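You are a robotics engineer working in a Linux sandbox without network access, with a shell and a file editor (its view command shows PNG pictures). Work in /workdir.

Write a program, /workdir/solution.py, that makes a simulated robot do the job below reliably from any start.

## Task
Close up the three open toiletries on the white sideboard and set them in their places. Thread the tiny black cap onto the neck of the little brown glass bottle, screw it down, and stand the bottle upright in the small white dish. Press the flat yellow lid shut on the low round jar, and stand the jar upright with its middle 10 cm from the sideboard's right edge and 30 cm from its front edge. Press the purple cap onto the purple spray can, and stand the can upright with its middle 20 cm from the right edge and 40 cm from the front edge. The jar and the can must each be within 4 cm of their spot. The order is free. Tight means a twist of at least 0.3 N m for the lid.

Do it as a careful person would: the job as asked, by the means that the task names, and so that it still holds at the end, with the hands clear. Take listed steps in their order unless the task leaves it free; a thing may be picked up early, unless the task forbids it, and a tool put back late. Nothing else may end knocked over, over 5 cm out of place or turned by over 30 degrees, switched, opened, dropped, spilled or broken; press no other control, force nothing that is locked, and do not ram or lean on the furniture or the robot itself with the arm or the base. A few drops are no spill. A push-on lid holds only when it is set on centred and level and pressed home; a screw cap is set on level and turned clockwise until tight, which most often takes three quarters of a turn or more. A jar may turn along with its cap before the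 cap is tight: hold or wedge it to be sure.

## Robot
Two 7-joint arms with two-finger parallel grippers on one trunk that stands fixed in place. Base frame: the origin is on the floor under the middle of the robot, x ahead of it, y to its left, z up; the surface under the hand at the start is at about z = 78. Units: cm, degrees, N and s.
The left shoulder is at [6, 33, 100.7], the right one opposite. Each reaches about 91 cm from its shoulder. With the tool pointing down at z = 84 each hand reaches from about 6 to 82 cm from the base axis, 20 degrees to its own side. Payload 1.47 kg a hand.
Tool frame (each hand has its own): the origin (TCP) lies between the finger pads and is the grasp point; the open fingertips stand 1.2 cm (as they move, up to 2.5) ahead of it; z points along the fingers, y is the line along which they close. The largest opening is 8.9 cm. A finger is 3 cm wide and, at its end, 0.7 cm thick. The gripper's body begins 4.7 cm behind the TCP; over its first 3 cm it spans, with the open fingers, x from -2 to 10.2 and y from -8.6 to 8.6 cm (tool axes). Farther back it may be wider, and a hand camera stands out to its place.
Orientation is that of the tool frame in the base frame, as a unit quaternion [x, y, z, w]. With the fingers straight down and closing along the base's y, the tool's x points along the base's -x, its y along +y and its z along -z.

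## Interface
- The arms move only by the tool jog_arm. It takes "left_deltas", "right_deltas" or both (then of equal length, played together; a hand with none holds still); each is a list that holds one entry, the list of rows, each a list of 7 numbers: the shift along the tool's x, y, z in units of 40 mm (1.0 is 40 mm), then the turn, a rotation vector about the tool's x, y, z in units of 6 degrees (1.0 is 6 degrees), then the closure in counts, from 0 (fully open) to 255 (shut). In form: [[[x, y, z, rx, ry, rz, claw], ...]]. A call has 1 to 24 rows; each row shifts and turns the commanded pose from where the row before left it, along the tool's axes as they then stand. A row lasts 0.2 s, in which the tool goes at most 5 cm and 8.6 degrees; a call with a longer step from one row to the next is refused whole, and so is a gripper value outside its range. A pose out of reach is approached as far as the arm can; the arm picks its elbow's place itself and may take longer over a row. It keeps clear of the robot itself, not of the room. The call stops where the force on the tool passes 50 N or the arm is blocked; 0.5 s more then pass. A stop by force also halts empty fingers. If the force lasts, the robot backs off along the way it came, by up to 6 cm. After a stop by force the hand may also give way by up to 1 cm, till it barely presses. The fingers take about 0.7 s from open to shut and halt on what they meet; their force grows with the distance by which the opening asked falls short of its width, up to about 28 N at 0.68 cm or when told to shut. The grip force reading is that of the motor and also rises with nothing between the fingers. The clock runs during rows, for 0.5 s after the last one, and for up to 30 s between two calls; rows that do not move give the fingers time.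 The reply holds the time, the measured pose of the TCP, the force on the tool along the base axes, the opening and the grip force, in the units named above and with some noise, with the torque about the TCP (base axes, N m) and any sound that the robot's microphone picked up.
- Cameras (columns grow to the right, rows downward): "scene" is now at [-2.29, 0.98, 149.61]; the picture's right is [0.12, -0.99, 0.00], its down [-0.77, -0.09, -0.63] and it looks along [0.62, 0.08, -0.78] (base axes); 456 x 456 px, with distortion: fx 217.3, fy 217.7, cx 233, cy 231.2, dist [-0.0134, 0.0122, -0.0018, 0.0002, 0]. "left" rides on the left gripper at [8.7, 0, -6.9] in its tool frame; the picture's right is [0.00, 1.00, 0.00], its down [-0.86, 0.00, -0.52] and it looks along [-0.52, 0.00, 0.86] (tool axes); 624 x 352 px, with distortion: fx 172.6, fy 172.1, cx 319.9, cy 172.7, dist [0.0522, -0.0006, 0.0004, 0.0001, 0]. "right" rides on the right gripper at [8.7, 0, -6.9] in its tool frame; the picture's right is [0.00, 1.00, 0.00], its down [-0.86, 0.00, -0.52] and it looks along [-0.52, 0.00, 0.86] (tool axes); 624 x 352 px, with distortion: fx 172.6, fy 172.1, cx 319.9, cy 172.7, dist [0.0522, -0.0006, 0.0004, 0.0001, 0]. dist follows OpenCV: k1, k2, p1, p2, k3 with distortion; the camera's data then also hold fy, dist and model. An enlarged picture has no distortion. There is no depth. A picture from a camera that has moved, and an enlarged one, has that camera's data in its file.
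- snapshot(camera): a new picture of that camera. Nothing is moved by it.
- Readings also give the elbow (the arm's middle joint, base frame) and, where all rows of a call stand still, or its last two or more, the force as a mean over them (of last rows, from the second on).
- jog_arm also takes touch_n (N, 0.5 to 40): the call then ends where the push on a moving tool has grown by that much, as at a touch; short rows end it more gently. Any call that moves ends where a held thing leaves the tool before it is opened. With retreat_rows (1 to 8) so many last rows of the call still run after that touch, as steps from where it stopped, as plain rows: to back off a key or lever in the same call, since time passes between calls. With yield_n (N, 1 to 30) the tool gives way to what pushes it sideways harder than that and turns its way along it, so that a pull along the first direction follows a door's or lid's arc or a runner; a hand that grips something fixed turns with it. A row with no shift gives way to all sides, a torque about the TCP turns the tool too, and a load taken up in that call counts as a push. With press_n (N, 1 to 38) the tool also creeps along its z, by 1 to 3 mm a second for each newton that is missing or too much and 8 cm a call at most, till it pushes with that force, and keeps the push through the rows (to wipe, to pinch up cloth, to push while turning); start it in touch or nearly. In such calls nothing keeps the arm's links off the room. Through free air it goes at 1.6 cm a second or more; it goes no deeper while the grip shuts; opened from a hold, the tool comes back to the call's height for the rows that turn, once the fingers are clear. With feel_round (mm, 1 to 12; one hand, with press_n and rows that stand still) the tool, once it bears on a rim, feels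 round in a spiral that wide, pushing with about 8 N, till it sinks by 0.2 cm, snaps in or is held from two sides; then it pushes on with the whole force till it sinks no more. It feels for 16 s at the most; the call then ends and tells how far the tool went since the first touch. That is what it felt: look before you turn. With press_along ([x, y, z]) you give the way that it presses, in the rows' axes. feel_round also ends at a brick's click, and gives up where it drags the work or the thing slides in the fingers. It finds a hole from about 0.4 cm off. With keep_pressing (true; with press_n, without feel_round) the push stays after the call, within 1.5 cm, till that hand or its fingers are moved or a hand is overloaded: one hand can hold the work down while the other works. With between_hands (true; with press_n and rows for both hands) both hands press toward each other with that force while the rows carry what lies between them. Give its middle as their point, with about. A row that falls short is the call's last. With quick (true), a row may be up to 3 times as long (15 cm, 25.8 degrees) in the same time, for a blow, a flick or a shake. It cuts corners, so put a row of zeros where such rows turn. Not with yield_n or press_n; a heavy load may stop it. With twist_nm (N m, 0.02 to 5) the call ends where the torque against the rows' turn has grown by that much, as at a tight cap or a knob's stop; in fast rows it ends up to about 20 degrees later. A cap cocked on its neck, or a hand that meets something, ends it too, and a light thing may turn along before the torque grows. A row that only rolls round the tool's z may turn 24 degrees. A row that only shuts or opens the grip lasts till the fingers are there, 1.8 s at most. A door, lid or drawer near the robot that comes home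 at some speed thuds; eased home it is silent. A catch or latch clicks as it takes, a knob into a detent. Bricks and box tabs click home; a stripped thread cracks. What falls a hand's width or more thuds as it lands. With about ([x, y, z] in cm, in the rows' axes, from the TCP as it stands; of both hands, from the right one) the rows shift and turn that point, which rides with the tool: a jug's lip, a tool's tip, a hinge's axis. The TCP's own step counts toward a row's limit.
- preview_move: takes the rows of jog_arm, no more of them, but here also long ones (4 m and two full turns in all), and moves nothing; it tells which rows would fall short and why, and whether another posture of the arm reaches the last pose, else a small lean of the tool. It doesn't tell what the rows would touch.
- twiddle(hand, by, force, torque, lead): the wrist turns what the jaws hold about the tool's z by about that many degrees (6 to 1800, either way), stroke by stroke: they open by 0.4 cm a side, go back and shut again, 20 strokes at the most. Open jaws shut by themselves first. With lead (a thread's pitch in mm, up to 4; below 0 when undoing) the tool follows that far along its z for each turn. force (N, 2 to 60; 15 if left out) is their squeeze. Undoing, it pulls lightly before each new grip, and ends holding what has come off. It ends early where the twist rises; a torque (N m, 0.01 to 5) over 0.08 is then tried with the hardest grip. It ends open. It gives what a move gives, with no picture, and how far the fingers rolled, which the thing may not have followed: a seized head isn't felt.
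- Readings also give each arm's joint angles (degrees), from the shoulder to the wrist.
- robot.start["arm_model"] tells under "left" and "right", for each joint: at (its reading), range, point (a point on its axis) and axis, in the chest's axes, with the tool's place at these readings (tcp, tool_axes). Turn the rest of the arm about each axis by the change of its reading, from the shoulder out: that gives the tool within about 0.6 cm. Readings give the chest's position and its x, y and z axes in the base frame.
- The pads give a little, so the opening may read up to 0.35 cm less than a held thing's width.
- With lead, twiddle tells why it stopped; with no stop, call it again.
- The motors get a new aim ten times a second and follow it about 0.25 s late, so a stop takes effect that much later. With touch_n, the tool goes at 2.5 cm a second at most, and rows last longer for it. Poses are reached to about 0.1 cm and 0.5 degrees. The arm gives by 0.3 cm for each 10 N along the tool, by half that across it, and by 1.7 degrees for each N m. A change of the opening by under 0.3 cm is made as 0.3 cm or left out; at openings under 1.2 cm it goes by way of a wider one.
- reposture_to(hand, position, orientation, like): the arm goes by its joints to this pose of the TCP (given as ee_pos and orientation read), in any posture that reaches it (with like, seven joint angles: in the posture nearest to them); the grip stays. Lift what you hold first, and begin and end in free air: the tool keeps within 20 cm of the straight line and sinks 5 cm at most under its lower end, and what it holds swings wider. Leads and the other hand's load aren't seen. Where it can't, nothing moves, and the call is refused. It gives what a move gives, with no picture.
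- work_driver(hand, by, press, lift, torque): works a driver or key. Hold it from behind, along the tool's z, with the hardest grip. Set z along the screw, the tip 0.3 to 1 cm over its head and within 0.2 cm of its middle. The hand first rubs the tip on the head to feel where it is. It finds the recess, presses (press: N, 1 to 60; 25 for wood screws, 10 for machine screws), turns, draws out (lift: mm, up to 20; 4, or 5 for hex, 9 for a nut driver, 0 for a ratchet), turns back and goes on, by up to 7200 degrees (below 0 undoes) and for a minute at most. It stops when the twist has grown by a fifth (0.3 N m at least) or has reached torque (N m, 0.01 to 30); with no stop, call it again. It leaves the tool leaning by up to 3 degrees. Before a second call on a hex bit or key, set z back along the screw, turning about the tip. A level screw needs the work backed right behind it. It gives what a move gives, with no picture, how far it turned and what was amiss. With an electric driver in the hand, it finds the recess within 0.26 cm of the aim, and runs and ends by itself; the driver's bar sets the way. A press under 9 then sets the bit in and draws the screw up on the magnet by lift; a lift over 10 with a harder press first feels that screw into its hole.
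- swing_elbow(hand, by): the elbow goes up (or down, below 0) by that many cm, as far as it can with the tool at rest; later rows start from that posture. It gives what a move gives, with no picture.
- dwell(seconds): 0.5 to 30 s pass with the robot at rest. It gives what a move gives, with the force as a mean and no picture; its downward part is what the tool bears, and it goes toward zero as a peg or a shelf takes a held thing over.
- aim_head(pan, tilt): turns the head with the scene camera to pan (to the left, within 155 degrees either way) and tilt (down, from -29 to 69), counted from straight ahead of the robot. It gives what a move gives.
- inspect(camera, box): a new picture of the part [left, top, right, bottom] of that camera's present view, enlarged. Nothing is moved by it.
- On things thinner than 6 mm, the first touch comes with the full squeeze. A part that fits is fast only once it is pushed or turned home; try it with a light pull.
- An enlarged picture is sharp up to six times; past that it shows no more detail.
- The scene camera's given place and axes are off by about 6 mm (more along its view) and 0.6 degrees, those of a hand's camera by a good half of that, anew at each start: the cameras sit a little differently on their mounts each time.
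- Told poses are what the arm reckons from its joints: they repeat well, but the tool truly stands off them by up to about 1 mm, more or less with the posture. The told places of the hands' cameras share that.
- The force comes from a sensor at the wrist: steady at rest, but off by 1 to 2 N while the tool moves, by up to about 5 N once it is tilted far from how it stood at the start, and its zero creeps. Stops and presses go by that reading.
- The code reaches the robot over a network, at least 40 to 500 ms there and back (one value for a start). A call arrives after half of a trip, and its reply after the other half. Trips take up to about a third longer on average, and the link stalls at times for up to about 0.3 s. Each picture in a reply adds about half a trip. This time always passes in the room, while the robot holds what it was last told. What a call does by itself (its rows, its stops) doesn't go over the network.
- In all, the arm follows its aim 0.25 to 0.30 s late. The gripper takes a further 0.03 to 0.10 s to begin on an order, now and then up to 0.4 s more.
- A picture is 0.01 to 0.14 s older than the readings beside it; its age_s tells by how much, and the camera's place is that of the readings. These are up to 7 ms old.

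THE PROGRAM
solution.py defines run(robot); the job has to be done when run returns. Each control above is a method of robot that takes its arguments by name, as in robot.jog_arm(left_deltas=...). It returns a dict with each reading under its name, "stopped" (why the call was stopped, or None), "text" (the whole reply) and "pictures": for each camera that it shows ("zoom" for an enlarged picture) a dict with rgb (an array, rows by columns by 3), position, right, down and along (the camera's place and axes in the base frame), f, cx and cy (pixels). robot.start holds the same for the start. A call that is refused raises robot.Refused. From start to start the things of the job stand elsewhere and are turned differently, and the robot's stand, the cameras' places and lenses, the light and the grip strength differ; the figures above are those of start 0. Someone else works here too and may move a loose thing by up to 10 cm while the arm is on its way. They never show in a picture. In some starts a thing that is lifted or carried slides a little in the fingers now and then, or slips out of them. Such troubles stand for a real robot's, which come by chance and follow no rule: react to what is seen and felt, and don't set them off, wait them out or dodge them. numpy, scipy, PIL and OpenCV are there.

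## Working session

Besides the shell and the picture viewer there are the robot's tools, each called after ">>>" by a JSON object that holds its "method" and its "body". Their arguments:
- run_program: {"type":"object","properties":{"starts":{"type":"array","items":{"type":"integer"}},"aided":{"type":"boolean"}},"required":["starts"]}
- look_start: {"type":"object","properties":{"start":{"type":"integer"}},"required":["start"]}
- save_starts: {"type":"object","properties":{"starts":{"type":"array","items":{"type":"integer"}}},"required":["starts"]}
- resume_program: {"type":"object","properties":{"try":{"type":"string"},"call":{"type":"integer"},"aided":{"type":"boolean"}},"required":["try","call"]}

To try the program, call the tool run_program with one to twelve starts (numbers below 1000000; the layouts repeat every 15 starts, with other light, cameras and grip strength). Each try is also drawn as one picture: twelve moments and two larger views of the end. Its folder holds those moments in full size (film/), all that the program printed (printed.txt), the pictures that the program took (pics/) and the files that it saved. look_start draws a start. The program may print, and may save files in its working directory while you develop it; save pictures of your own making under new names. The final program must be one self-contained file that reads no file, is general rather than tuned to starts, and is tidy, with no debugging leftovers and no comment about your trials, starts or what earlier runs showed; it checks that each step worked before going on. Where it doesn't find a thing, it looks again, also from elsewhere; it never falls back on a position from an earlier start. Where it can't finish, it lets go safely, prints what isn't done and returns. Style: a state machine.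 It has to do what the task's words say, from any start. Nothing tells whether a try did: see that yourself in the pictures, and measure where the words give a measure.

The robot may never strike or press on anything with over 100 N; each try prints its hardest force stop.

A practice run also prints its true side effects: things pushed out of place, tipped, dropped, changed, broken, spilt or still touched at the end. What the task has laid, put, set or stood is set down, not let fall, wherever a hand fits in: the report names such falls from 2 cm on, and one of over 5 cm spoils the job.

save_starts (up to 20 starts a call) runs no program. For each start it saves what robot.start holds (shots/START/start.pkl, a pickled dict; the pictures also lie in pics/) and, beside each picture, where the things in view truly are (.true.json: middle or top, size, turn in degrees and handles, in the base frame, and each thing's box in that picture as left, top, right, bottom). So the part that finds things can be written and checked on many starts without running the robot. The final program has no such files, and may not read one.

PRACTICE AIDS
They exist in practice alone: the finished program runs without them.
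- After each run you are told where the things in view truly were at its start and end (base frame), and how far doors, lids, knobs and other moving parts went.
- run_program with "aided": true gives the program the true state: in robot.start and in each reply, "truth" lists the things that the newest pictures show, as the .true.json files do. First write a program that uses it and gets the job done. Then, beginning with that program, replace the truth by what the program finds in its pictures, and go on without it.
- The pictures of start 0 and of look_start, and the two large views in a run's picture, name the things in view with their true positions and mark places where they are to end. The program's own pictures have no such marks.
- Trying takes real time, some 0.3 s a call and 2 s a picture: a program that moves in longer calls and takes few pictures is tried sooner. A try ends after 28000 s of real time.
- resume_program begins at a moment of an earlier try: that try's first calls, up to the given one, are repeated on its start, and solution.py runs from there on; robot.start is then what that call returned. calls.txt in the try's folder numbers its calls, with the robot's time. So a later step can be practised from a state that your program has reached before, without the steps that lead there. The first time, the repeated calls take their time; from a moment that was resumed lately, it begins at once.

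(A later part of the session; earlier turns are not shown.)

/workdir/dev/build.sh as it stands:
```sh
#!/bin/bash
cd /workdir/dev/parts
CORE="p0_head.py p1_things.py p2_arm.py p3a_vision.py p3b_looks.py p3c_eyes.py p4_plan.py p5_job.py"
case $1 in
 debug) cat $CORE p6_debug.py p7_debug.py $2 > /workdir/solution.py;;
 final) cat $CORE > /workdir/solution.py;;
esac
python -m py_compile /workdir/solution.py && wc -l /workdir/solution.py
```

```bash
cd /workdir/dev; ./build.sh debug i5.py; cat parts/i1.py parts/i2.py parts/i3.py parts/i6.py parts/i7.py; cat summ.py
```

```text
1866 /workdir/solution.py
_c3 = Link.call
def _deaf(self, control, **a):
    r = _c3(self, control, **a); self.heard = ""; return r
Link.call = _deaf
_sc = Job.screw_cap
def _sc2(self):
    Job.LEAST_TURN = 400.0 if self.tries["bottle"] < 2 else 150.0
    return _sc(self)
Job.screw_cap = _sc2
Job.NUDGES = [(0.4, 0.2, 0), (-0.45, 0, 0), (0, 0, 0), (0.2, 0, 0), (-0.2, 0, 0), (0, 0.2, 0)]
_done = set()
_rng = np.random.default_rng(5)
_ch = Job.choose
def _fake(thing):
    if thing.kind not in _done:
        _done.add(thing.kind)
        a = _rng.uniform(0, 6.28); d = _rng.uniform(2, 9)
        thing.xy = thing.xy + d * np.array([np.cos(a), np.sin(a)]); note('FAKE', thing.kind, round(d, 1))
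def _ch2(self):
    self.plan()
    pending = [c for c in self.planner.containers if not (c.placed or c.lost)]
    step = pending and not any(a.held for a in self.arms) and self.planner.next_step(pending)
    if step:
        if step.thing.kind not in _done: _fake(step.thing)
        elif step.onto: _fake(step.onto)
        elif step.target[2] > TOP: _fake(self.things['dish'])
    return _ch(self)
Job.choose = _ch2
# experiment: each lid is let fall once just over its container; the closed can is then toppled once
_fell = set()
_ld6 = Arm.load
def _ld7(self):
    if self.held and self.held.name in LID_OF.values() and self.held.name not in _fell:
        held = self.held; _fell.add(held.name); note('LETFALL', held.name)
        self.open_to(min(held.shape.width + 1.5, FULL_OPENING)); self.rise(2.0 if held.name != "purple cap" else 1.0); self.set_claw(SHUT); self.held = held; self.check_hold()
    return _ld6(self)
Arm.load = _ld7
# experiment: topple things on purpose, and let the program put them right
_todo = []
_seen = set()
_ch = Job.choose
Job.MOST_STEPS = 100
def _ch2(self):
    self.plan()
    if any(a.held for a in self.arms) or self.doubted(): return _ch(self)
    for n in LID_OF:
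        if self.things[n].fast and n not in _seen:
            _seen.add(n)
            if n == "can": _todo.append((n, "fell"))
    while _todo:
        name, how = _todo.pop(0)
        if how == "doubt":
            for t in self.things.values(): t.doubtful = name in (t.name, "all")
            return _ch(self)
        thing = self.things[name]
        if thing.lost: continue
        if how == "fell":
            step = None
            for xy in self.planner.free_spots(thing):
                if self.planner.room_at(xy, thing) > 4.9 and np.min(np.linalg.norm(self.planner.cylinders(thing)[:, :2] - xy, axis=1)) > 14 and 45 < xy[0] < 62:
                    step = self.planner.passable(self.planner.transfer(thing, [*xy, TOP]))
                    if step and step.take.tilt == 0: step.turn_to = -50.0; break
                    step = None
        else:
            if how == "invert":
                if not thing.lying: continue
                thing.axis = level(thing.bearing + 180)
            step = self.planner.turn_over(thing)
        self.step = step
        note('TOPPLE', name, how, step and (step.arm.side, step.take, step.put))
        if step:
            self.clear_for(step.arm); return State.APPROACH
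    return _ch(self)
Job.choose = _ch2
import sys,re,glob,collections
import numpy as np
fits=collections.defaultdict(list); errs=collections.defaultdict(list)
for run in sorted(sum((glob.glob('/workdir/runs/'+p) for p in sys.argv[1:]),[])):
    try: L=[l[2:].rstrip() for l in open(run+'/log.txt') if l.startswith('@')]
    except OSError: continue
    out=[]
    for l in L:
        m=re.match(r'(sight|search) (\w+) ([a-z ]+) ([\d.]+) fit ([\d.]+) \[.*?\] (LOST)? ?(\[.*\])?',l)
        if m:
            key=(m[1],m[2]=='head',m[3]); fits[key].append(float(m[5]))
            if m[7] and m[1]=='sight' and float(m[4])<1: errs[key].append(np.linalg.norm([float(x) for x in m[7][1:-1].split()]))
            if m[6]: out.append(l)
        elif l.startswith(('TROUBLE','glance')) or l.startswith('watch') and not l.endswith(' 0.0'): out.append(l)
        elif re.match(r'STATE (press_lid|screw_cap|leave_bottle|unscrew|pull_lid|look_around)',l): out.append(l.split()[1]+' '+re.sub(r".*'(h .*)\)",r'\1',l).replace("'",'') )
    print(run.split('/')[-1],' | '.join(out)[:900])
for k in sorted(fits): print(k,len(fits[k]),'fit min %.2f med %.2f'%(min(fits[k]),np.median(fits[k])), 'err med %.2f max %.2f'%(np.median(errs[k]),max(errs[k])) if errs[k] else '')
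```

>>> {"method": "run_program", "body": {"starts": [3], "aided": true}}

```text
start 3: the program ran to its end; ended at 1787 s after 861 calls; force stops 0; side effects: none; picture: runs/051_start3/film.png
truly, at the start (base frame, cm): oil dropper bottle middle [61.0, 6.1, 82.0], turned -155.0 degrees; trinket dish middle [77.3, -4.3, 79.2], turned 4.0 degrees; body butter jar middle [62.5, -17.6, 80.5], turned -180.0 degrees; white sideboard top top [73.0, 40.0, 78.0], turned -90.0 degrees; hair spray can middle [52.3, 24.2, 85.7], turned 50.0 degrees; lid middle [51.0, 15.0, 80.1], turned -90.0 degrees; lid middle [51.0, -15.0, 78.5], turned -90.0 degrees; lid middle [52.0, 0.0, 78.9], turned -90.0 degrees
truly, at the end (base frame, cm): oil dropper bottle middle [77.5, -4.1, 82.8], turned 96.0 degrees; trinket dish middle [77.3, -4.3, 79.2], turned 4.0 degrees; body butter jar middle [69.5, -25.0, 80.5], turned 172.0 degrees; white sideboard top top [73.0, 40.0, 78.0], turned -90.0 degrees; hair spray can middle [79.7, -14.8, 85.7], turned 160.0 degrees
truly, parts that move: sideboard right door turns from 0 (shut) to 88 (open) degrees: 0 at the start, 0 to 0 on the way, 0 at the end; sideboard top drawer slides from 0 (shut) to 400 (open) mm: 0 at the start, 0 to 0 on the way, 0 at the end; sideboard middle drawer slides from 0 (shut) to 400 (open) mm: 0 at the start, 0 to 0 on the way, 0 at the end
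The black cap has toppled.
The black cap has toppled.
The purple cap has toppled.
The purple cap has toppled.
The purple cap has toppled.
The black cap has toppled.
The purple cap has toppled.
SET_DOWN: the can is not where it was expected
The can has toppled.
The black cap has toppled.
SET_DOWN: the bottle is not where it was expected
The bottle has toppled.
All three are closed and stand in their places.
```

```bash
cd /workdir/dev; ./build.sh debug i6.py
```

```text
1838 /workdir/solution.py
```

>>> {"method": "run_program", "body": {"starts": [2,9], "aided": true}}

```text
start 2: the program ran to its end; ended at 893 s after 508 calls; force stops 0; side effects: none; picture: runs/052_start2/film.png
truly, at the start (base frame, cm): oil dropper bottle middle [47.6, 14.9, 82.0], turned 150.0 degrees; trinket dish middle [71.7, 17.1, 79.2], turned -165.0 degrees; body butter jar middle [54.8, -6.7, 80.5], turned -125.0 degrees; white sideboard top top [63.0, 45.0, 78.0], turned -90.0 degrees; hair spray can middle [56.4, 22.6, 85.7], turned 94.0 degrees; lid middle [41.0, 20.0, 80.1], turned -90.0 degrees; lid middle [42.0, 5.0, 78.9], turned -90.0 degrees; lid middle [41.0, -10.0, 78.5], turned -90.0 degrees; hairbrush middle [67.4, 34.0, 79.6], turned 1.0 degrees
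truly, at the end (base frame, cm): oil dropper bottle middle [71.9, 16.9, 82.8], turned 151.0 degrees; trinket dish middle [71.7, 17.1, 79.2], turned -165.0 degrees; body butter jar middle [59.6, -20.3, 80.5], turned -140.0 degrees; white sideboard top top [63.0, 45.0, 78.0], turned -90.0 degrees; hair spray can middle [69.6, -10.2, 85.7], turned 66.0 degrees; tail comb middle [34.5, -57.0, 75.9], turned -82.0 degrees; lid middle [59.6, -20.3, 82.8], turned -111.0 degrees
truly, parts that move: sideboard right door turns from 0 (shut) to 88 (open) degrees: 0 at the start, 0 to 0 on the way, 0 at the end; sideboard top drawer slides from 0 (shut) to 400 (open) mm: 0 at the start, 0 to 0 on the way, 0 at the end
SET_LID_ON: the purple cap left the fingers
SET_LID_ON: the yellow lid left the fingers
SET_LID_ON: the black cap left the fingers
The black cap has toppled.
The black cap has toppled.
All three are closed and stand in their places.

start 9: the program ran to its end; ended at 773 s after 405 calls; force stops 0; side effects: none; picture: runs/052_start9/film.png
truly, at the start (base frame, cm): oil dropper bottle middle [62.6, -11.6, 82.0], turned 81.0 degrees; trinket dish middle [75.8, 14.8, 79.2], turned -86.0 degrees; body butter jar middle [51.4, -12.6, 80.5], turned -97.0 degrees; white sideboard top top [63.0, 45.0, 78.0], turned -90.0 degrees; hair spray can middle [47.9, 4.4, 85.7], turned -146.0 degrees; lid middle [41.0, 20.0, 80.1], turned -90.0 degrees; lid middle [42.0, 5.0, 78.9], turned -90.0 degrees; lid middle [41.0, -10.0, 78.5], turned -90.0 degrees
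truly, at the end (base frame, cm): oil dropper bottle middle [76.1, 14.9, 82.8], turned 66.0 degrees; trinket dish middle [75.8, 14.8, 79.2], turned -86.0 degrees; body butter jar middle [59.7, -19.9, 80.5], turned -91.0 degrees; white sideboard top top [63.0, 45.0, 78.0], turned -90.0 degrees; hair spray can middle [69.7, -10.0, 85.7], turned -168.0 degrees; tail comb middle [34.5, -57.0, 75.9], turned -82.0 degrees; lid middle [59.7, -19.9, 82.8], turned -77.0 degrees
truly, parts that move: sideboard right door turns from 0 (shut) to 88 (open) degrees: 0 at the start, 0 to 0 on the way, 0 at the end; sideboard top drawer slides from 0 (shut) to 400 (open) mm: 0 at the start, 0 to 0 on the way, 0 at the end
SET_LID_ON: the purple cap left the fingers
SET_LID_ON: the yellow lid left the fingers
SET_LID_ON: the black cap left the fingers
All three are closed and stand in their places.
```

```bash
cd /workdir/dev; ./build.sh debug i7.py
```

```text
1866 /workdir/solution.py
```

>>> {"method": "run_program", "body": {"starts": [6,11], "aided": true}}

```text
start 6: the program ran to its end; ended at 714 s after 359 calls; force stops 0; side effects: none; picture: runs/053_start6/film.png
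truly, at the start (base frame, cm): oil dropper bottle middle [58.0, 11.1, 82.0], turned -149.0 degrees; trinket dish middle [81.4, 5.9, 79.2], turned -159.0 degrees; body butter jar middle [58.7, -7.8, 80.5], turned -33.0 degrees; hair spray can middle [53.9, 23.4, 85.7], turned -25.0 degrees; lid middle [46.0, 20.0, 80.1], turned -90.0 degrees; lid middle [46.0, -10.0, 78.5], turned -90.0 degrees; lid middle [47.0, 5.0, 78.9], turned -90.0 degrees
truly, at the end (base frame, cm): oil dropper bottle middle [81.7, 6.0, 82.8], turned -126.0 degrees; trinket dish middle [81.4, 5.9, 79.2], turned -159.0 degrees; body butter jar middle [64.7, -19.8, 80.5], turned -46.0 degrees; white sideboard top top [68.0, 45.0, 78.0], turned -90.0 degrees; hair spray can middle [74.8, -9.7, 85.7], turned 165.0 degrees; tail comb middle [39.5, -57.0, 75.9], turned -82.0 degrees
truly, parts that move: sideboard right door turns from 0 (shut) to 88 (open) degrees: 0 at the start, 0 to 0 on the way, 0 at the end; sideboard top drawer slides from 0 (shut) to 400 (open) mm: 0 at the start, 0 to 0 on the way, 0 at the end; sideboard middle drawer slides from 0 (shut) to 400 (open) mm: 0 at the start, 0 to 0 on the way, 0 at the end
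SET_DOWN: the can is not where it was expected
The can has toppled.
All three are closed and stand in their places.

start 11: the program ran to its end; ended at 1354 s after 688 calls; force stops 0; side effects: hair spray tipped; picture: runs/053_start11/film.png
truly, at the start (base frame, cm): oil dropper bottle middle [56.9, -22.3, 82.0], turned 148.0 degrees; trinket dish middle [82.3, -12.1, 79.2], turned -22.0 degrees; body butter jar middle [47.4, -17.1, 80.5], turned -107.0 degrees; white sideboard top top [58.0, 35.0, 78.0], turned -90.0 degrees; hair spray can middle [45.7, 16.3, 85.7], turned -168.0 degrees; lid middle [36.0, 10.0, 80.1], turned -90.0 degrees; lid middle [36.0, -20.0, 78.5], turned -90.0 degrees; lid middle [37.0, -5.0, 78.9], turned -90.0 degrees; hairbrush middle [62.4, 24.0, 79.6], turned 1.0 degrees; hair clump middle [69.6, 24.2, 81.4]
truly, at the end (base frame, cm): oil dropper bottle middle [56.9, -22.3, 82.0], turned 148.0 degrees; trinket dish middle [82.3, -12.1, 79.2], turned -22.0 degrees; body butter jar middle [54.8, -29.8, 80.5], turned 147.0 degrees; white sideboard top top [58.0, 35.0, 78.0], turned -90.0 degrees; hair spray can middle [39.5, -1.8, 80.4], turned -117.0 degrees; lid middle [54.8, -29.8, 82.8], turned 161.0 degrees; hairbrush middle [61.3, 38.6, 79.6], turned 9.0 degrees
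truly, parts that move: sideboard right door turns from 0 (shut) to 88 (open) degrees: 0 at the start, 0 to 0 on the way, 0 at the end; sideboard top drawer slides from 0 (shut) to 400 (open) mm: 0 at the start, 0 to 0 on the way, 0 at the end
SET_DOWN: the can is not where it was expected
The can has toppled.
TAKE: the hand met something on its way down to the can
The can has toppled.
TAKE: the hand met something on its way down to the can
The can has toppled.
TAKE: the hand met something on its way down to the can
The can has toppled.
TAKE: the hand met something on its way down to the can
The can has toppled.
TAKE: the hand met something on its way down to the can
The can has toppled.
TAKE: the hand met something on its way down to the can
The can has toppled.
TAKE: the hand met something on its way down to the can
Not done: the can is not in its place.
Not done: the black cap is not fast on the bottle.
Not done: the bottle is not in its place.
```

```bash
cd /workdir; grep -n "^@ \(STATE\|TROUBLE\|pose\|TOPPLE\|sight.*can\)" runs/053_start11/log.txt | sed -n '/TOPPLE/,$p' | cut -c1-200 | head -70
```

```text
289:@ TOPPLE can fell ('left', Pose(pos=array([45.5888141 , 16.21004592, 91.14071429]), yaw=157.02485081156425, tilt=0.0), Pose(pos=array([45.42426827, 11.17530637, 91.14071429]), yaw=151.036700401460
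290:@ STATE approach 185.9 ('closed can', 'left', 0.0, [45.4, 11.2, 78.0], 'h 19.72', 'turned 0')
298:@ sight left closed can 3.0 fit 0.45 [45.25 16.41]  [-0.06 -0.06]
303:@ sight left closed can 0.9 fit 0.40 [45.64 16.09]  [-0.09 -0.07]
307:@ STATE rehearse 194.1 ('closed can', 'left', 0.0, [45.4, 11.2, 78.0], 'h 8.84', 'turned 0')
311:@ STATE take 194.1 ('closed can', 'left', 0.0, [45.4, 11.2, 78.0], 'h 8.84', 'turned 0')
318:@ STATE carry 200.2 ('closed can', 'left', 0.0, [45.4, 11.2, 78.0], 'h -0.00', 'turned 0')
332:@ STATE turn_over 205.0 ('closed can', 'left', 0.0, [45.4, 11.2, 78.0], 'h 3.01', 'turned 0')
336:@ STATE set_down 208.7 ('closed can', 'left', 0.0, [45.4, 11.2, 78.0], 'h -0.47', 'turned 0')
347:@ sight left closed can 0.9 fit 0.07 [45.42 11.33] LOST [ 6.22 13.78]
348:@ TROUBLE the can is not where it was expected
349:@ STATE recover 214.4 
350:@ STATE survey 214.4 
361:@ STATE choose 218.7 
362:@ STATE examine 218.7 
385:@ pose closed can fit 0.41 [-0.89  0.45  0.  ] [-0.21  0.16]  true 90 -117.0
386:@ STATE choose 269.4 
387:@ STATE approach 269.4 ('yellow lid', 'right', 0.0, [47.4, -17.0, 82.3], 'h 15.79', 'turned 0')
407:@ STATE rehearse 282.4 ('yellow lid', 'right', 0.0, [47.4, -17.0, 82.3], 'h -0.43', 'turned 0')
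411:@ STATE take 282.4 ('yellow lid', 'right', 0.0, [47.4, -17.0, 82.3], 'h -0.43', 'turned 0')
418:@ STATE carry 286.4 ('yellow lid', 'right', 0.0, [47.4, -17.0, 82.3], 'h -4.35', 'turned 0')
440:@ STATE set_lid_on 294.3 ('yellow lid', 'right', 0.0, [47.4, -17.0, 82.3], 'h 2.52', 'turned 0')
461:@ STATE press_lid 303.0 ('yellow lid', 'right', 0.0, [47.4, -17.0, 82.3], 'h 0.17', 'turned 0')
465:@ STATE leave_lid 306.3 ('yellow lid', 'right', 0.0, [47.4, -17.0, 82.3], 'h 0.06', 'turned 0')
474:@ STATE survey 308.7 
487:@ STATE look_around 314.2 ('yellow lid', 'right', 0.0, [47.4, -17.0, 82.3], 'h 26.45', 'turned 0')
571:@ STATE survey 353.6 
581:@ STATE look_around 356.8 ('yellow lid', 'right', 0.0, [47.4, -17.0, 82.3], 'h 26.46', 'turned 0')
665:@ STATE choose 420.9 
669:@ STATE approach 425.9 ('closed can', 'right', 25.0, [45.5, 5.2, 78.0], 'h 29.50', 'turned 0')
680:@ sight right closed can 3.0 fit 0.53 [39.29 -1.71]  [-0.37  0.17]
685:@ sight right closed can 0.9 fit 0.46 [39.13 -1.63]  [-0.34  0.16]
692:@ STATE rehearse 439.8 ('closed can', 'right', 25.0, [45.5, 5.2, 78.0], 'h 7.43', 'turned 0')
696:@ STATE take 439.8 ('closed can', 'right', 25.0, [45.5, 5.2, 78.0], 'h 7.43', 'turned 0')
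700:@ TROUBLE the hand met something on its way down to the can
701:@ STATE recover 443.8 
702:@ STATE survey 443.8 
715:@ STATE choose 451.7 
716:@ STATE examine 451.7 
739:@ pose closed can fit 0.41 [-0.89  0.45  0.  ] [-0.34  0.16]  true 90 -117.0
740:@ STATE choose 473.5 
741:@ STATE examine 473.5 
764:@ pose black cap fit 0.01 [0. 0. 1.] [ 0.02 -0.09] LOST true 0 -90.0
765:@ STATE look_around 498.9 
857:@ STATE choose 556.4 
863:@ STATE approach 563.4 ('closed can', 'right', 25.0, [45.5, 5.2, 78.0], 'h 29.60', 'turned 0')
874:@ sight right closed can 3.0 fit 0.52 [39.27 -1.72]  [-0.39  0.16]
879:@ sight right closed can 0.9 fit 0.43 [39.11 -1.64]  [-0.3   0.16]
886:@ STATE rehearse 576.7 ('closed can', 'right', 25.0, [45.5, 5.2, 78.0], 'h 7.51', 'turned 0')
890:@ STATE take 576.7 ('closed can', 'right', 25.0, [45.5, 5.2, 78.0], 'h 7.51', 'turned 0')
894:@ TROUBLE the hand met something on its way down to the can
895:@ STATE recover 580.7 
896:@ STATE survey 580.7 
909:@ STATE choose 588.6 
910:@ STATE examine 588.6 
933:@ pose closed can fit 0.41 [-0.89  0.45  0.  ] [-0.3   0.16]  true 90 -117.0
934:@ STATE choose 611.6 
935:@ STATE examine 611.6 
966:@ pose black cap fit 0.01 [0. 0. 1.] [ 0.02 -0.09] LOST true 0 -90.0
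967:@ STATE look_around 643.4 
1053:@ STATE choose 699.3 
1057:@ STATE approach 704.2 ('closed can', 'right', 25.0, [45.5, 5.2, 78.0], 'h 29.53', 'turned 0')
1068:@ sight right closed can 3.0 fit 0.53 [39.31 -1.71]  [-0.36  0.17]
1073:@ sight right closed can 0.9 fit 0.49 [39.14 -1.63]  [-0.34  0.19]
1080:@ STATE rehearse 717.5 ('closed can', 'right', 25.0, [45.5, 5.2, 78.0], 'h 7.45', 'turned 0')
1084:@ STATE take 717.5 ('closed can', 'right', 25.0, [45.5, 5.2, 78.0], 'h 7.45', 'turned 0')
1088:@ TROUBLE the hand met something on its way down to the can
1089:@ STATE recover 721.6 
1090:@ STATE survey 721.6 
1103:@ STATE choose 729.6 
```

View /workdir/runs/053_start11/film.png

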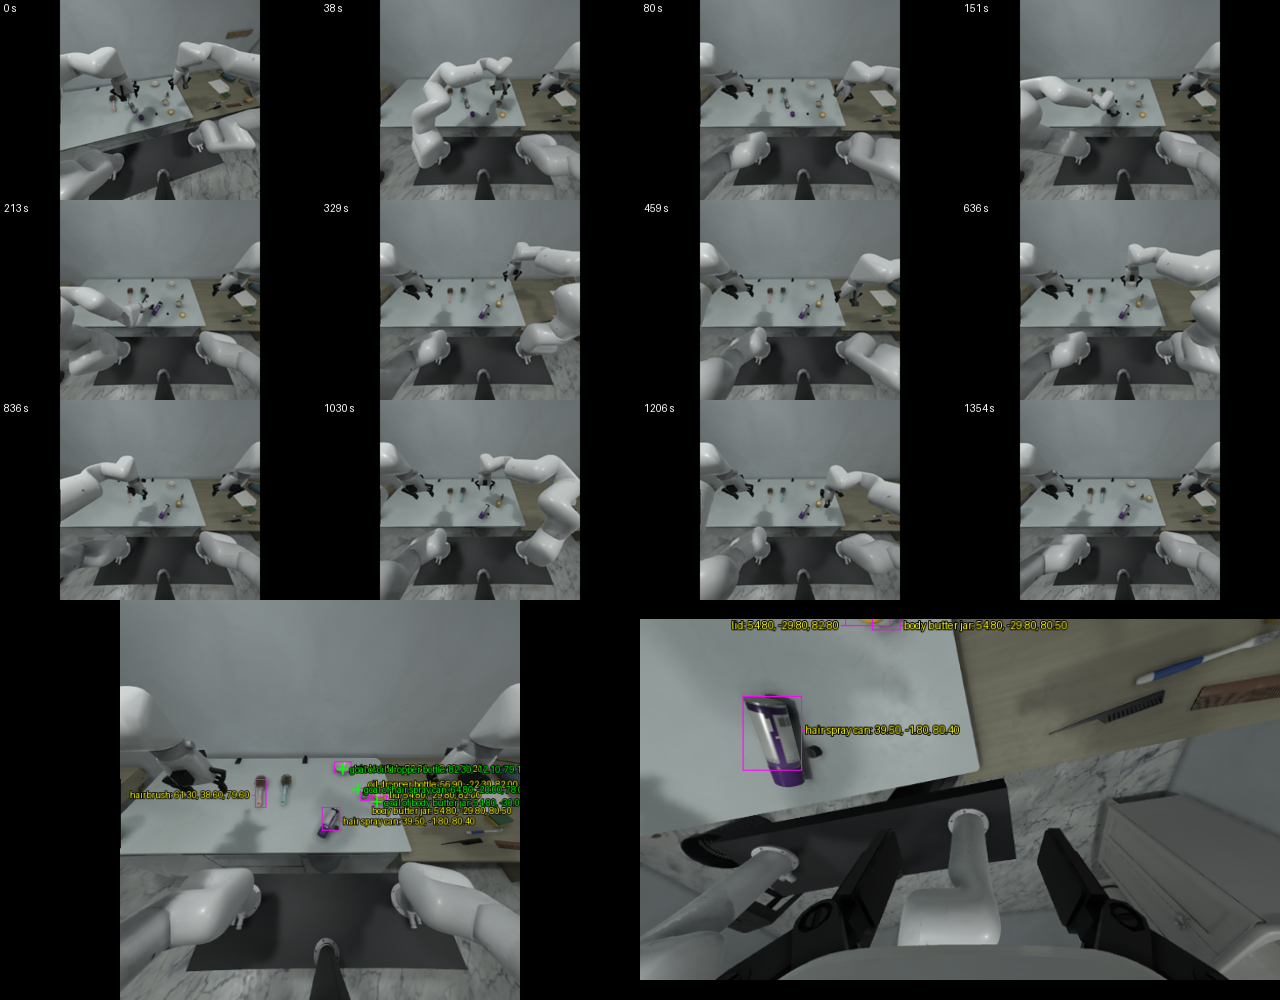

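```bash
cd /workdir; cat dev/parts/p3c_eyes.py
```

```text
SEARCH_ORDER = ("yellow lid", "purple cap", "can", "bottle", "jar", "dish", "black cap")    # the plainest first
# The least fit that counts as a find: in a search, and close up where the thing is expected.
SURE = {"yellow lid": (0.36, 0.33), "purple cap": (0.43, 0.3), "black cap": (0.53, 0.36), "jar": (0.45, 0.34),
        "can": (0.34, 0.2), "bottle": (0.38, 0.32), "neck": (0.33, 0.31), "dish": (0.45, 0.3),
        "closed jar": (0.38, 0.33), "closed can": (0.38, 0.27), "closed bottle": (0.44, 0.27)}


def look_of(thing):
    look = LOOKS[thing.name]
    if thing.closed:
        look = look.under(LOOKS[LID_OF[thing.name]].raised(SEAT[thing.name] + thing.ajar))
    return replace(look, axis=thing.axis)


def best_fit(variants, pictures, feet, reach, finest=0.15):
    """(fit, variant) of the variant of a thing that fits the pictures best, put where it does."""
    fit, foot, variant = max(((*pictures[0].refine(look_of(variant), foot, reach, finest=finest, others=pictures[1:]),
                               variant) for variant in variants for foot in feet), key=lambda found: found[0])
    return fit, replace(variant, xy=foot[:2])


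def told_pose(view):
    axes = Rotation.from_matrix([view["right"], view["down"], view["along"]]).as_matrix()
    return np.array(view["position"], float), axes


def corrected(eye, axes, error):
    """A camera's pose, shifted and turned by the six numbers of its mount's error."""
    return eye + error[:3] @ axes, Rotation.from_rotvec(error[3:], degrees=True).as_matrix() @ axes


class Camera:
    """Takes enlarged pictures.  view is one of its full pictures, carrier() the pose of what bears it."""

    def __init__(self, link, name, view, carrier=lambda: (np.zeros(3), np.eye(3))):
        self.link, self.name, self.carrier = link, name, carrier
        (pos, axes), (eye, own_axes) = carrier(), told_pose(view)
        self.eye, self.axes = (eye - pos) @ axes, own_axes @ axes
        self.lens = np.array([[view["f"], 0, view["cx"]], [0, view.get("fy", view["f"]), view["cy"]], [0, 0, 1.0]])
        self.distortion = np.array(view.get("dist", np.zeros(5)), float)
        self.size = np.array(view["rgb"].shape[1::-1])
        self.error = np.zeros(6)
        self.white = None           # the colour of the sideboard, which fills most of its first picture

    def shoot(self, points):
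        """A picture that takes in these points."""
        pos, axes = self.carrier()
        local = ((points - pos) @ axes - self.eye) @ self.axes.T
        rays = np.c_[np.clip(local[:, :2] / np.maximum(local[:, 2:], 0.5), -2.5, 2.5), np.ones(len(local))]
        pixels = cv2.projectPoints(rays, np.zeros(3), np.zeros(3), self.lens, self.distortion)[0][:, 0]
        low = np.clip(pixels.min(0), 0, self.size - 20)
        box = [int(edge) for edge in (*low, *np.clip(pixels.max(0), low + 20, self.size))]
        view = self.link.call("inspect", camera=self.name, box=box)["pictures"]["zoom"]
        if self.white is None:
            colours = view["rgb"].reshape(-1, 3)
            ranked = colours[np.argsort(colours.sum(1))]
            self.white = np.median(ranked[len(ranked) // 2:len(ranked) * 9 // 10], 0)
        return Picture(view["rgb"], *corrected(*told_pose(view), self.error), view["f"],
                       np.array([view["cx"], view["cy"]]), self.white)


class Eyes:
    """Finds the things: all at once with the head's camera, and exactly with those on the hands."""

    IN_FRONT = np.array([(x, y, TOP) for x in (28.0, 105.0) for y in (-42.0, 42.0)])
    LID_TOP = 0.95 * UP

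    def __init__(self, link, arms, things):
        self.things = things
        self.hands = {arm: Camera(link, arm.side, link.robot.start["pictures"][arm.side], arm.measured)
                      for arm in arms}
        link.call("aim_head", pan=0, tilt=52)
        self.head = Camera(link, "scene", link.call("snapshot", camera="scene")["pictures"]["scene"])
        self.overview = self.board = None

    def standing(self):
        return [thing for thing in separate(self.things) if all(thing is not arm.held for arm in self.hands)]

    def in_the_way(self, wanted, arm=None):
        """Outlines of the other things, and of what is on the arm that bears the camera."""
        solids = [thing.shape.outline(thing.base, 0.3) for thing in self.standing()
                  if not (thing.lost or thing.doubtful or thing is wanted or thing.name == "dish")]
        if arm:
            solids += arm.solids() + ([arm.held.shape.outline(arm.held_foot())] if arm.held else [])
        return solids

    def variants(self, thing):
        """All ways in which the thing may stand or lie; a container may also have lost or caught its lid."""
        shape = SHAPES[thing.kind]
        axes = [UPRIGHT, UPSIDE_DOWN] if LOOKS[thing.name].mouth else [UPRIGHT]
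        if shape.height > shape.radius:
            axes += [level(bearing) for bearing in np.arange(0.0, 360.0, min(15.0, 90.0 / shape.height))]
        variants = [replace(thing, axis=axis) for axis in axes]
        lid = self.things.get(LID_OF.get(thing.name))
        if thing.closed or lid in self.standing() and lid.doubtful:
            variants += [replace(thing, axis=UPRIGHT, closed=closed, ajar=ajar)
                         for closed, ajar in ((False, 0.0), (True, 0.0), (True, 0.3))]
        return variants

    def search(self, picture, thing, middles, arm=None):
        """Looks for the thing within 6 cm of the middles, and notes whether and where it is found."""
        picture.hide(self.in_the_way(thing, arm))
        feet = [np.array([*xy, thing.foot]) for xy in middles]
        fit, found = best_fit([thing], [picture], feet, 6.0, finest=0.08)
        if fit < SURE[found.kind][0] and thing.doubtful:
            fit, found = best_fit(self.variants(thing), [picture], feet, 6.0)
        if fit >= SURE[found.kind][0] and (thing.lost or np.linalg.norm(found.xy - thing.xy) > 1.3):
            thing.xy, thing.axis, thing.barred = found.xy, found.axis, ()
        thing.lost = fit < SURE[found.kind][0]

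    def survey(self):
        """Brings all things up to date from the head's camera."""
        self.overview = picture = self.head.shoot(self.IN_FRONT)
        self.board = self.find_board(picture)
        everywhere = [self.board.spot(a, b) for a in range(7, 60, 12) for b in range(7, 90, 12)]
        for thing in self.standing():
            if not thing.lost:
                self.search(picture, thing, [thing.xy])
        for thing in self.standing():
            if thing.lost:
                self.search(picture, thing, everywhere)

    @staticmethod
    def find_board(picture):
        def edge(start, outward):
            """Where the bright top ends for good, on the way outward from the start."""
            way = np.array([*start, TOP]) + np.arange(0, 70, 0.1)[:, None] * outward
            strip = way[:, None] + np.linspace(-9, 9, 19)[:, None] * np.cross(UP, outward)
            level = np.percentile(picture.sample(picture.cues["bright"], picture.project(strip), -1.0), 75, axis=1)
            beyond = np.lib.stride_tricks.sliding_window_view(level[10:], 90).max(1)
            drops = np.flatnonzero(level[:len(beyond)] - beyond > 0.25)
            if not len(drops):
                raise Trouble("an edge of the sideboard is not to be seen")
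            return way[drops[0] + 10, :2]

        front = edge((65.0, -10.0), (-1, 0, 0))
        near, far = (edge((front[0] + ahead, 0.0), (0, -1, 0)) for ahead in (12.0, 48.0))
        inward = (far - near) / np.linalg.norm(far - near)
        return Board(near + (front - near) @ inward * inward, inward)

    def clutter(self):
        """Low cylinders (x, y, radius, top) over all that is coloured or dark and is no known thing."""
        picture, board = self.overview, self.board
        picture.hide([thing.shape.outline(thing.base + lift * UP, 1.8)
                      for thing in self.standing() if not thing.lost for lift in (0.0, 1.0)])
        bright, warm, purple = (picture.soft(cue, 1.5) for cue in ("bright", "warm", "purple"))
        odd = ((np.hypot(warm, purple) > 0.12) | (bright < -0.75)) * (1 - picture.hidden)
        cells = np.array([board.spot(a, b) for a in np.arange(3, board.depth - 2, 2) for b in range(3, 100, 2)])
        within = np.array([(x, y, TOP) for x in (-0.7, 0, 0.7) for y in (-0.7, 0, 0.7)])
        share = picture.sample(odd, picture.project(np.c_[cells, np.zeros(len(cells))][:, None] + within)).mean(1)
        return np.array([(*xy, 1.5, TOP + 4.8) for xy in cells[share > 0.25]]).reshape(-1, 4)

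    def look_out(self, arm, xy, things):
        """Looks for the things round this point with the hand's camera."""
        picture = self.hands[arm].shoot(Shape(16.0, 6.0, 0.0, 0.0).outline(np.array([*xy, TOP])))
        for thing in things:
            self.search(picture, thing, [xy + (a, b) for a in (-6, 6) for b in (-6, 6)], arm)

    def close_up(self, arm, thing, reach):
        picture = self.hands[arm].shoot(thing.shape.outline(thing.base, 2 * reach))
        picture.hide(self.in_the_way(thing, arm))
        return picture

    def sight(self, arm, thing, reach, part=None):
        """Measures where a thing stands that is expected within reach of its known place."""
        look = LOOKS[part] if part else look_of(thing)
        fit, foot = self.close_up(arm, thing, reach).locate(look, thing.base, reach)
        if fit < SURE[part or thing.kind][1]:
            thing.lost = thing.doubtful = True
            raise Trouble(f"the {thing.name} is not where it was expected")
        thing.xy = foot[:2]

    def find_pose(self, thing, pictures):
        """Finds out from pictures of all its sides whether the thing is there, how it lies, and if its lid is on."""
        fit, found = best_fit(self.variants(thing), pictures, [thing.base], 3.0)
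        if found.lying:
            turned = [replace(found, axis=level(found.bearing + turn)) for turn in np.arange(-9, 10, 1.5)]
            fit, found = best_fit(turned, pictures, [found.base], 0.45)
        thing.lost = thing.doubtful = fit < SURE[found.kind][1]
        if thing.lost:
            return
        if found.closed != thing.closed:
            lid = self.things[LID_OF[thing.name]]
            lid.xy, lid.axis, lid.lost, lid.doubtful, thing.fast = found.xy, UPRIGHT, True, True, False
        thing.xy, thing.axis, thing.closed, thing.ajar = found.xy, found.axis, found.closed, found.ajar

    def glance(self, arm, thing):
        """Brings a thing's place up to date if it shows past the hand and its load."""
        picture = self.close_up(arm, thing, 6.0)
        for reach, sure in zip((1.5, 11.0), reversed(SURE[thing.kind])):
            fit, foot = picture.refine(look_of(thing), thing.base, reach, finest=0.08)
            if fit >= sure:
                thing.xy = foot[:2]
                return

    def watch_held(self, arm):
        """Sees how far the held thing has slid down in the fingers, and tells the arm."""
        thing, foot = arm.held, arm.held_foot()
        picture = self.hands[arm].shoot(np.vstack([thing.shape.outline(foot - down * UP, 1.0) for down in (0, 2)]))
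        picture.hide(arm.solids())
        slides = np.arange(-0.3, 3.5, 0.15)
        play = np.array([(x, y, 0.0) for x in (-0.12, 0, 0.12) for y in (-0.12, 0, 0.12)])
        fits = np.array([picture.match(look_of(thing), foot - slide * UP + play, 0.12).max() for slide in slides])
        if fits.max() < fits[slides < 0.4].max() + 0.035:
            return 0.0
        slide = float(slides[np.argmax(fits)])
        arm.held_at = arm.held_at - slide * UP @ arm.measured()[1]
        return slide

    def bearing_of_lid(self, arm, reach):
        """The camera's pose and, in its axes, the way to the top of the yellow lid; or None."""
        lid = self.things["yellow lid"]
        picture = self.close_up(arm, lid, reach)
        picture.hide(arm.solids())
        fit, foot = picture.locate(look_of(lid), lid.base, reach, slack=5.0, finest=0.005)
        if fit < SURE[lid.kind][0]:
            return None
        lid.xy = foot[:2]
        return picture.eye, picture.axes, picture.axes @ (foot + self.LID_TOP - picture.eye)

    def calibrate_hand(self, arm, bearings):
        """Finds the error of the camera's mount for which all bearings of the yellow lid meet on the sideboard."""
        lid = self.things["yellow lid"]
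        if len(bearings) < 6:
            lid.lost = True
            raise Trouble("the yellow lid is not where it was expected")

        def misfits(guess):
            rows = []
            for eye, axes, seen in bearings:
                eye, axes = corrected(eye, axes, guess[:6])
                due = axes @ (np.array([*guess[6:], TOP]) + self.LID_TOP - eye)
                rows += list(np.cross(due, seen) / np.linalg.norm(seen) / 0.03)
            return np.array([*rows, *guess[:6] / 0.45])

        best = optimize.least_squares(misfits, [*np.zeros(6), *lid.xy], loss="soft_l1", f_scale=2).x
        if np.sqrt(np.mean(misfits(best)[:-6] ** 2)) > 3.0:
            raise Trouble("the views of the yellow lid do not agree")
        self.hands[arm].error += best[:6]
        lid.xy = best[6:]

    def calibrate_head(self):
        """Turns the head's camera so that it sees the yellow lid where the hands have found it."""
        lid = self.things["yellow lid"]
        picture = self.head.shoot(self.IN_FRONT)
        fit, foot = picture.refine(look_of(lid), lid.base, 4.0)
        if fit < SURE[lid.kind][0]:
            raise Trouble("the yellow lid is not where it was expected")
        true, seen = (picture.axes @ (point - picture.eye) for point in (lid.base, foot))
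        self.head.error[3:] += np.degrees(np.cross(true, seen) / (true @ seen))
```

```bash
cd /workdir; cat dev/parts/p3a_vision.py dev/parts/p3b_looks.py
```

```text
# ---------------------------------------------------------------------------------------------- vision

@dataclass(frozen=True)
class Look:
    """How a round thing looks: its profile (radius, height) from the foot up, and circles drawn on it.

    Each edge names the cue in which it shows and the usual step of that cue from outside to inside;
    a step of either sign is written with the cue "any"."""
    profile: tuple              # (radius, height, cue, step); the cue holds from this corner to the next
    rings: tuple = ()           # (radius, height, cue, step)
    mouth: tuple = ()           # rings that show from below only
    pale: bool = False          # it is never dark inside
    axis: tuple = UPRIGHT

    def raised(self, by):
        return Look(*(tuple((r, z + by, *edge) for r, z, *edge in part) for part in (self.profile, self.rings)))

    def under(self, lid):
        """This thing with the lid on it."""
        seat = lid.profile[0][1]
        return Look(tuple(corner for corner in self.profile if corner[1] < seat) + lid.profile,
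                    tuple(ring for ring in self.rings if ring[1] < seat) + lid.rings)

    @property
    def height(self):
        return self.profile[-1][1] if self.axis[2] else 2 * max(corner[0] for corner in self.profile)

    def edges(self, eye):
        """Points, outward normals, cues and steps of the edges seen from the eye; 0 is under the thing's middle."""
        across = np.cross(UP, self.axis) if self.axis[2] == 0 else np.array([0.0, 1.0, 0.0])
        own_axes = np.array([np.cross(across, self.axis), across, self.axis])
        foot = (self.height * UP - self.profile[-1][1] * own_axes[2]) / 2
        points, normals, cues, steps = self.upright_edges(own_axes @ (eye - foot))
        return foot + points @ own_axes, normals @ own_axes, cues, steps

    def upright_edges(self, eye):
        radii, heights = np.array([corner[:2] for corner in self.profile]).T
        away, bearing = max(math.hypot(*eye[:2]), 1e-6), math.atan2(eye[1], eye[0])
        corners = np.array([(0.0, heights[0]), *zip(radii, heights), (0.0, heights[-1])])
        slopes = np.diff(corners, axis=0)
        rows = []

        def circle(radius):
            count = int(12 + 10 * radius)
            return (np.arange(count) + 0.5) * 2 * np.pi / count

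        def facing(i, angles):
            return slopes[i, 1] * (away * np.cos(angles) - corners[i, 0]) > slopes[i, 0] * (eye[2] - corners[i, 1])

        for radius, z, *edge in self.rings + (self.mouth if eye[2] < 0 else ()):
            rows += [(radius, z, a, 0.0, 0.0, 1.0, *edge) for a in circle(radius)]
        for i, (radius, z, *edge) in enumerate(self.profile):
            angles = circle(radius)
            rows += [(radius, z, a, 0.0, 0.0, -1.0, *edge) for a in angles[facing(i, angles) != facing(i + 1, angles)]]
            dr, dz = slopes[i + 1]
            grazing = (radius + dr / dz * (eye[2] - z)) / away if dz > 0.3 else 2.0
            if abs(grazing) < 1:
                count = math.ceil(dz * away / np.linalg.norm(eye) / 0.5)
                rows += [(radius + s * dr, z + s * dz, side * math.acos(grazing), dr, dz, -1.0, *edge)
                         for s in (np.arange(count) + 0.5) / count for side in (-1, 1)]
        r, z, angle, dr, dz, drawn, cues, steps = (np.array(column) for column in zip(*rows))
        radial = np.stack([np.cos(angle + bearing), np.sin(angle + bearing), 0 * angle], 1)
        points = r[:, None] * radial + z[:, None] * UP
        tangents = np.where(dz[:, None] > 0, dr[:, None] * radial + dz[:, None] * UP, np.cross(UP, radial))
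        sight = eye - points
        sight /= np.linalg.norm(sight, axis=1, keepdims=True)
        normals = np.cross(tangents, sight)
        inside = np.where(drawn > 0, z, np.clip(z, heights[0] + 0.4, heights[-1] - 0.4))[:, None] * UP
        normals *= (np.sign(np.sum(normals * (points - inside), 1)) / np.linalg.norm(normals, axis=1))[:, None]
        ray = points[:, None] + np.arange(0.25, 18.0, 0.25)[:, None] * sight[:, None]
        solid = np.interp(ray[..., 2], heights, radii, left=0, right=0) - 0.08
        seen = ~np.any(np.hypot(ray[..., 0], ray[..., 1]) < solid, axis=1) & (cues != "")
        return points[seen], normals[seen], cues[seen], steps[seen]


class Picture:
    """An undistorted picture with its camera, as cues that do not depend on the light."""

    def __init__(self, rgb, eye, axes, focal, centre, white):
        self.eye, self.axes, self.focal, self.centre = eye, axes, focal, centre
        red, green, blue = np.moveaxis(rgb / white, 2, 0).astype(np.float32)
        level = (red + green + blue) / 3 + 0.1
        self.cues = {"bright": np.log(level), "warm": (red - blue) / level,
                     "purple": ((red + blue) / 2 - green) / level}
        self.cues["any"] = self.cues["bright"]
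        self.cues["plum"] = self.cues["purple"] - 0.25 * self.cues["bright"]
        self.hidden = np.zeros(rgb.shape[:2], np.float32)
        self.slopes = {}

    def project(self, points):
        local = (points - self.eye) @ self.axes.T
        return self.centre + self.focal * local[..., :2] / np.maximum(local[..., 2:], 0.5)

    def soft(self, cue, blur):
        return cv2.GaussianBlur(self.cues[cue], (0, 0), blur)

    def hide(self, solids):
        """From now on, leaves out of account what these clouds of points cover."""
        self.hidden[:] = 0
        for points in solids:
            cv2.fillConvexPoly(self.hidden, cv2.convexHull(self.project(points).round().astype(np.int32)), 1.0)

    @staticmethod
    def sample(image, pixels, outside=0.0):
        return cv2.remap(image, pixels.astype(np.float32), None, cv2.INTER_LINEAR, borderValue=outside)

    def slope(self, cue, blur):
        """The cue's gradient, scaled so that it gives the height of a sharp step."""
        if (cue, blur) not in self.slopes:
            gradient = np.dstack(np.gradient(self.soft(cue, blur))[::-1])
            self.slopes[cue, blur] = gradient * np.float32(2.5 * math.hypot(blur, 0.8))
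        return self.slopes[cue, blur]

    def match(self, look, feet, grain):
        """For each of some points close together, how well a thing standing there fits (0 to 1)."""
        middle = feet.mean(0)
        points, normals, cues, steps = look.edges(self.eye - middle)
        ends = self.project(middle + points + 0.01 * np.array([normals, np.cross(normals, self.eye - middle - points)]))
        across, along = ends - self.project(middle + points)
        blur = 2 ** (round(2 * math.log2(max(60 * grain * np.median(np.linalg.norm(across, axis=1)), 0.8))) / 2)
        along /= np.linalg.norm(along, axis=1, keepdims=True)
        inward = along[:, ::-1] * [1, -1]
        inward *= -np.sign(np.sum(inward * across, 1, keepdims=True))
        pixels = self.project(feet[:, None] + points)
        shown = 1 - self.sample(self.hidden, pixels, 1.0)
        fit = np.zeros(shown.shape)
        for cue in set(cues):
            own = cues == cue
            slope = self.sample(self.slope(cue, blur), pixels[:, own])
            rise, skew = np.sum(slope * inward[own], 2), np.sum(slope * along[own], 2)
            rise = np.abs(rise) if cue == "any" else rise * np.sign(steps[own])
            rise = np.maximum(rise - np.abs(skew), 0)
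            fit[:, own] = rise / (rise + np.abs(steps[own]) / 2)
        if look.pale:
            inside = self.project(feet[:, None] + (points + points.mean(0)) / 2)
            dark = (self.sample(self.cues["bright"], inside) < -0.6) * (1 - self.sample(self.hidden, inside))
            fit[dark.mean(1) > 0.45] = 0
        return np.sum(fit * shown, 1) / np.maximum(shown.sum(1), 0.7 * len(points))

    def refine(self, look, foot, reach, ways=np.eye(3)[:2], finest=0.02, others=()):
        """(fit, foot) of the best fit in this and the other pictures, within reach of the foot along the ways."""
        grain, count = min(reach / 3, 0.3), max(3, math.ceil(reach / 0.3))
        while True:
            grid = np.array(list(itertools.product(range(-count, count + 1), repeat=len(ways))))
            feet = foot + grain * grid @ ways
            fits = np.mean([picture.match(look, feet, max(grain, 0.05)) for picture in (self, *others)], 0)
            foot = feet[np.argmax(fits)]
            if grain <= finest:
                return float(fits.max()), foot
            grain, count = grain / 2, 3

    def locate(self, look, foot, reach, slack=2.0, finest=0.02):
        """Like refine, but with the range left free at the end, so that the fit cannot cling to one side."""
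        top = look.height * UP
        _, rough = self.refine(look, foot, reach, finest=0.15)
        ray = rough + top - self.eye
        ways = np.array([(1, 0, 0), (0, 1, 0), slack * ray / np.linalg.norm(ray)])
        fit, found = self.refine(look, rough, 0.36, ways, finest=finest)
        ray = found + top - self.eye
        return fit, found + ray * (foot[2] - found[2]) / ray[2]


LOOKS = {
    "yellow lid": Look(((3.5, 0.0, "warm", 0.6), (3.57, 0.85, "warm", 0.8), (3.45, 0.95, "warm", 0.8)),
                       ((2.58, 0.9, "bright", -0.5), (2.25, 0.9, "bright", 0.8))),
    "purple cap": Look(((2.38, 0.0, "plum", 0.45), (2.31, 3.92, "plum", 0.45), (2.1, 4.3, "plum", 0.45)),
                       mouth=((2.25, 0.0, "bright", -0.6),)),
    "black cap": Look(((1.15, 0.0, "bright", -0.8), (1.14, 1.68, "bright", -0.8), (1.01, 1.8, "bright", -0.8)),
                      mouth=((0.98, 0.0, "bright", -0.3),)),
    "jar": Look(((3.1, 0.0, "any", 0.15), (3.2, 4.9, "any", 0.1)),
                ((3.08, 4.95, "bright", -0.15), (3.15, 4.9, "warm", 0.1), (3.0, 3.5, "warm", 0.1)), pale=True),
    "can": Look(((2.4, 0.0, "any", 0.3), (2.38, 12.1, "any", 0.2), (1.45, 13.9, "", 0), (1.45, 14.4, "", 0),
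                 (0.75, 14.41, "", 0), (0.75, 15.3, "", 0)),
                ((1.6, 14.28, "bright", -0.4), (0.85, 15.0, "bright", 0.4), (2.35, 12.0, "purple", -0.15))),
    "bottle": Look(((1.6, 0.0, "any", 0.2), (1.6, 4.6, "bright", -0.3), (0.9, 5.7, "warm", 0.2),
                    (0.95, 7.7, "", 0), (0.85, 8.0, "", 0)),
                   ((0.88, 8.0, "bright", -0.4), (0.65, 8.0, "bright", 0.4), (1.55, 4.45, "warm", 0.2))),
    "neck": Look(((0.95, 6.3, "", 0), (0.95, 6.4, "warm", 0.2), (0.95, 7.92, "warm", 0.2), (0.9, 8.02, "warm", 0.2)),
                 ((0.62, 8.02, "bright", 0.4),)),
    "dish": Look(((3.0, 0.0, "any", 0.1), (5.52, 2.25, "warm", 0.1), (5.45, 2.4, "warm", 0.1)), pale=True),
}
```

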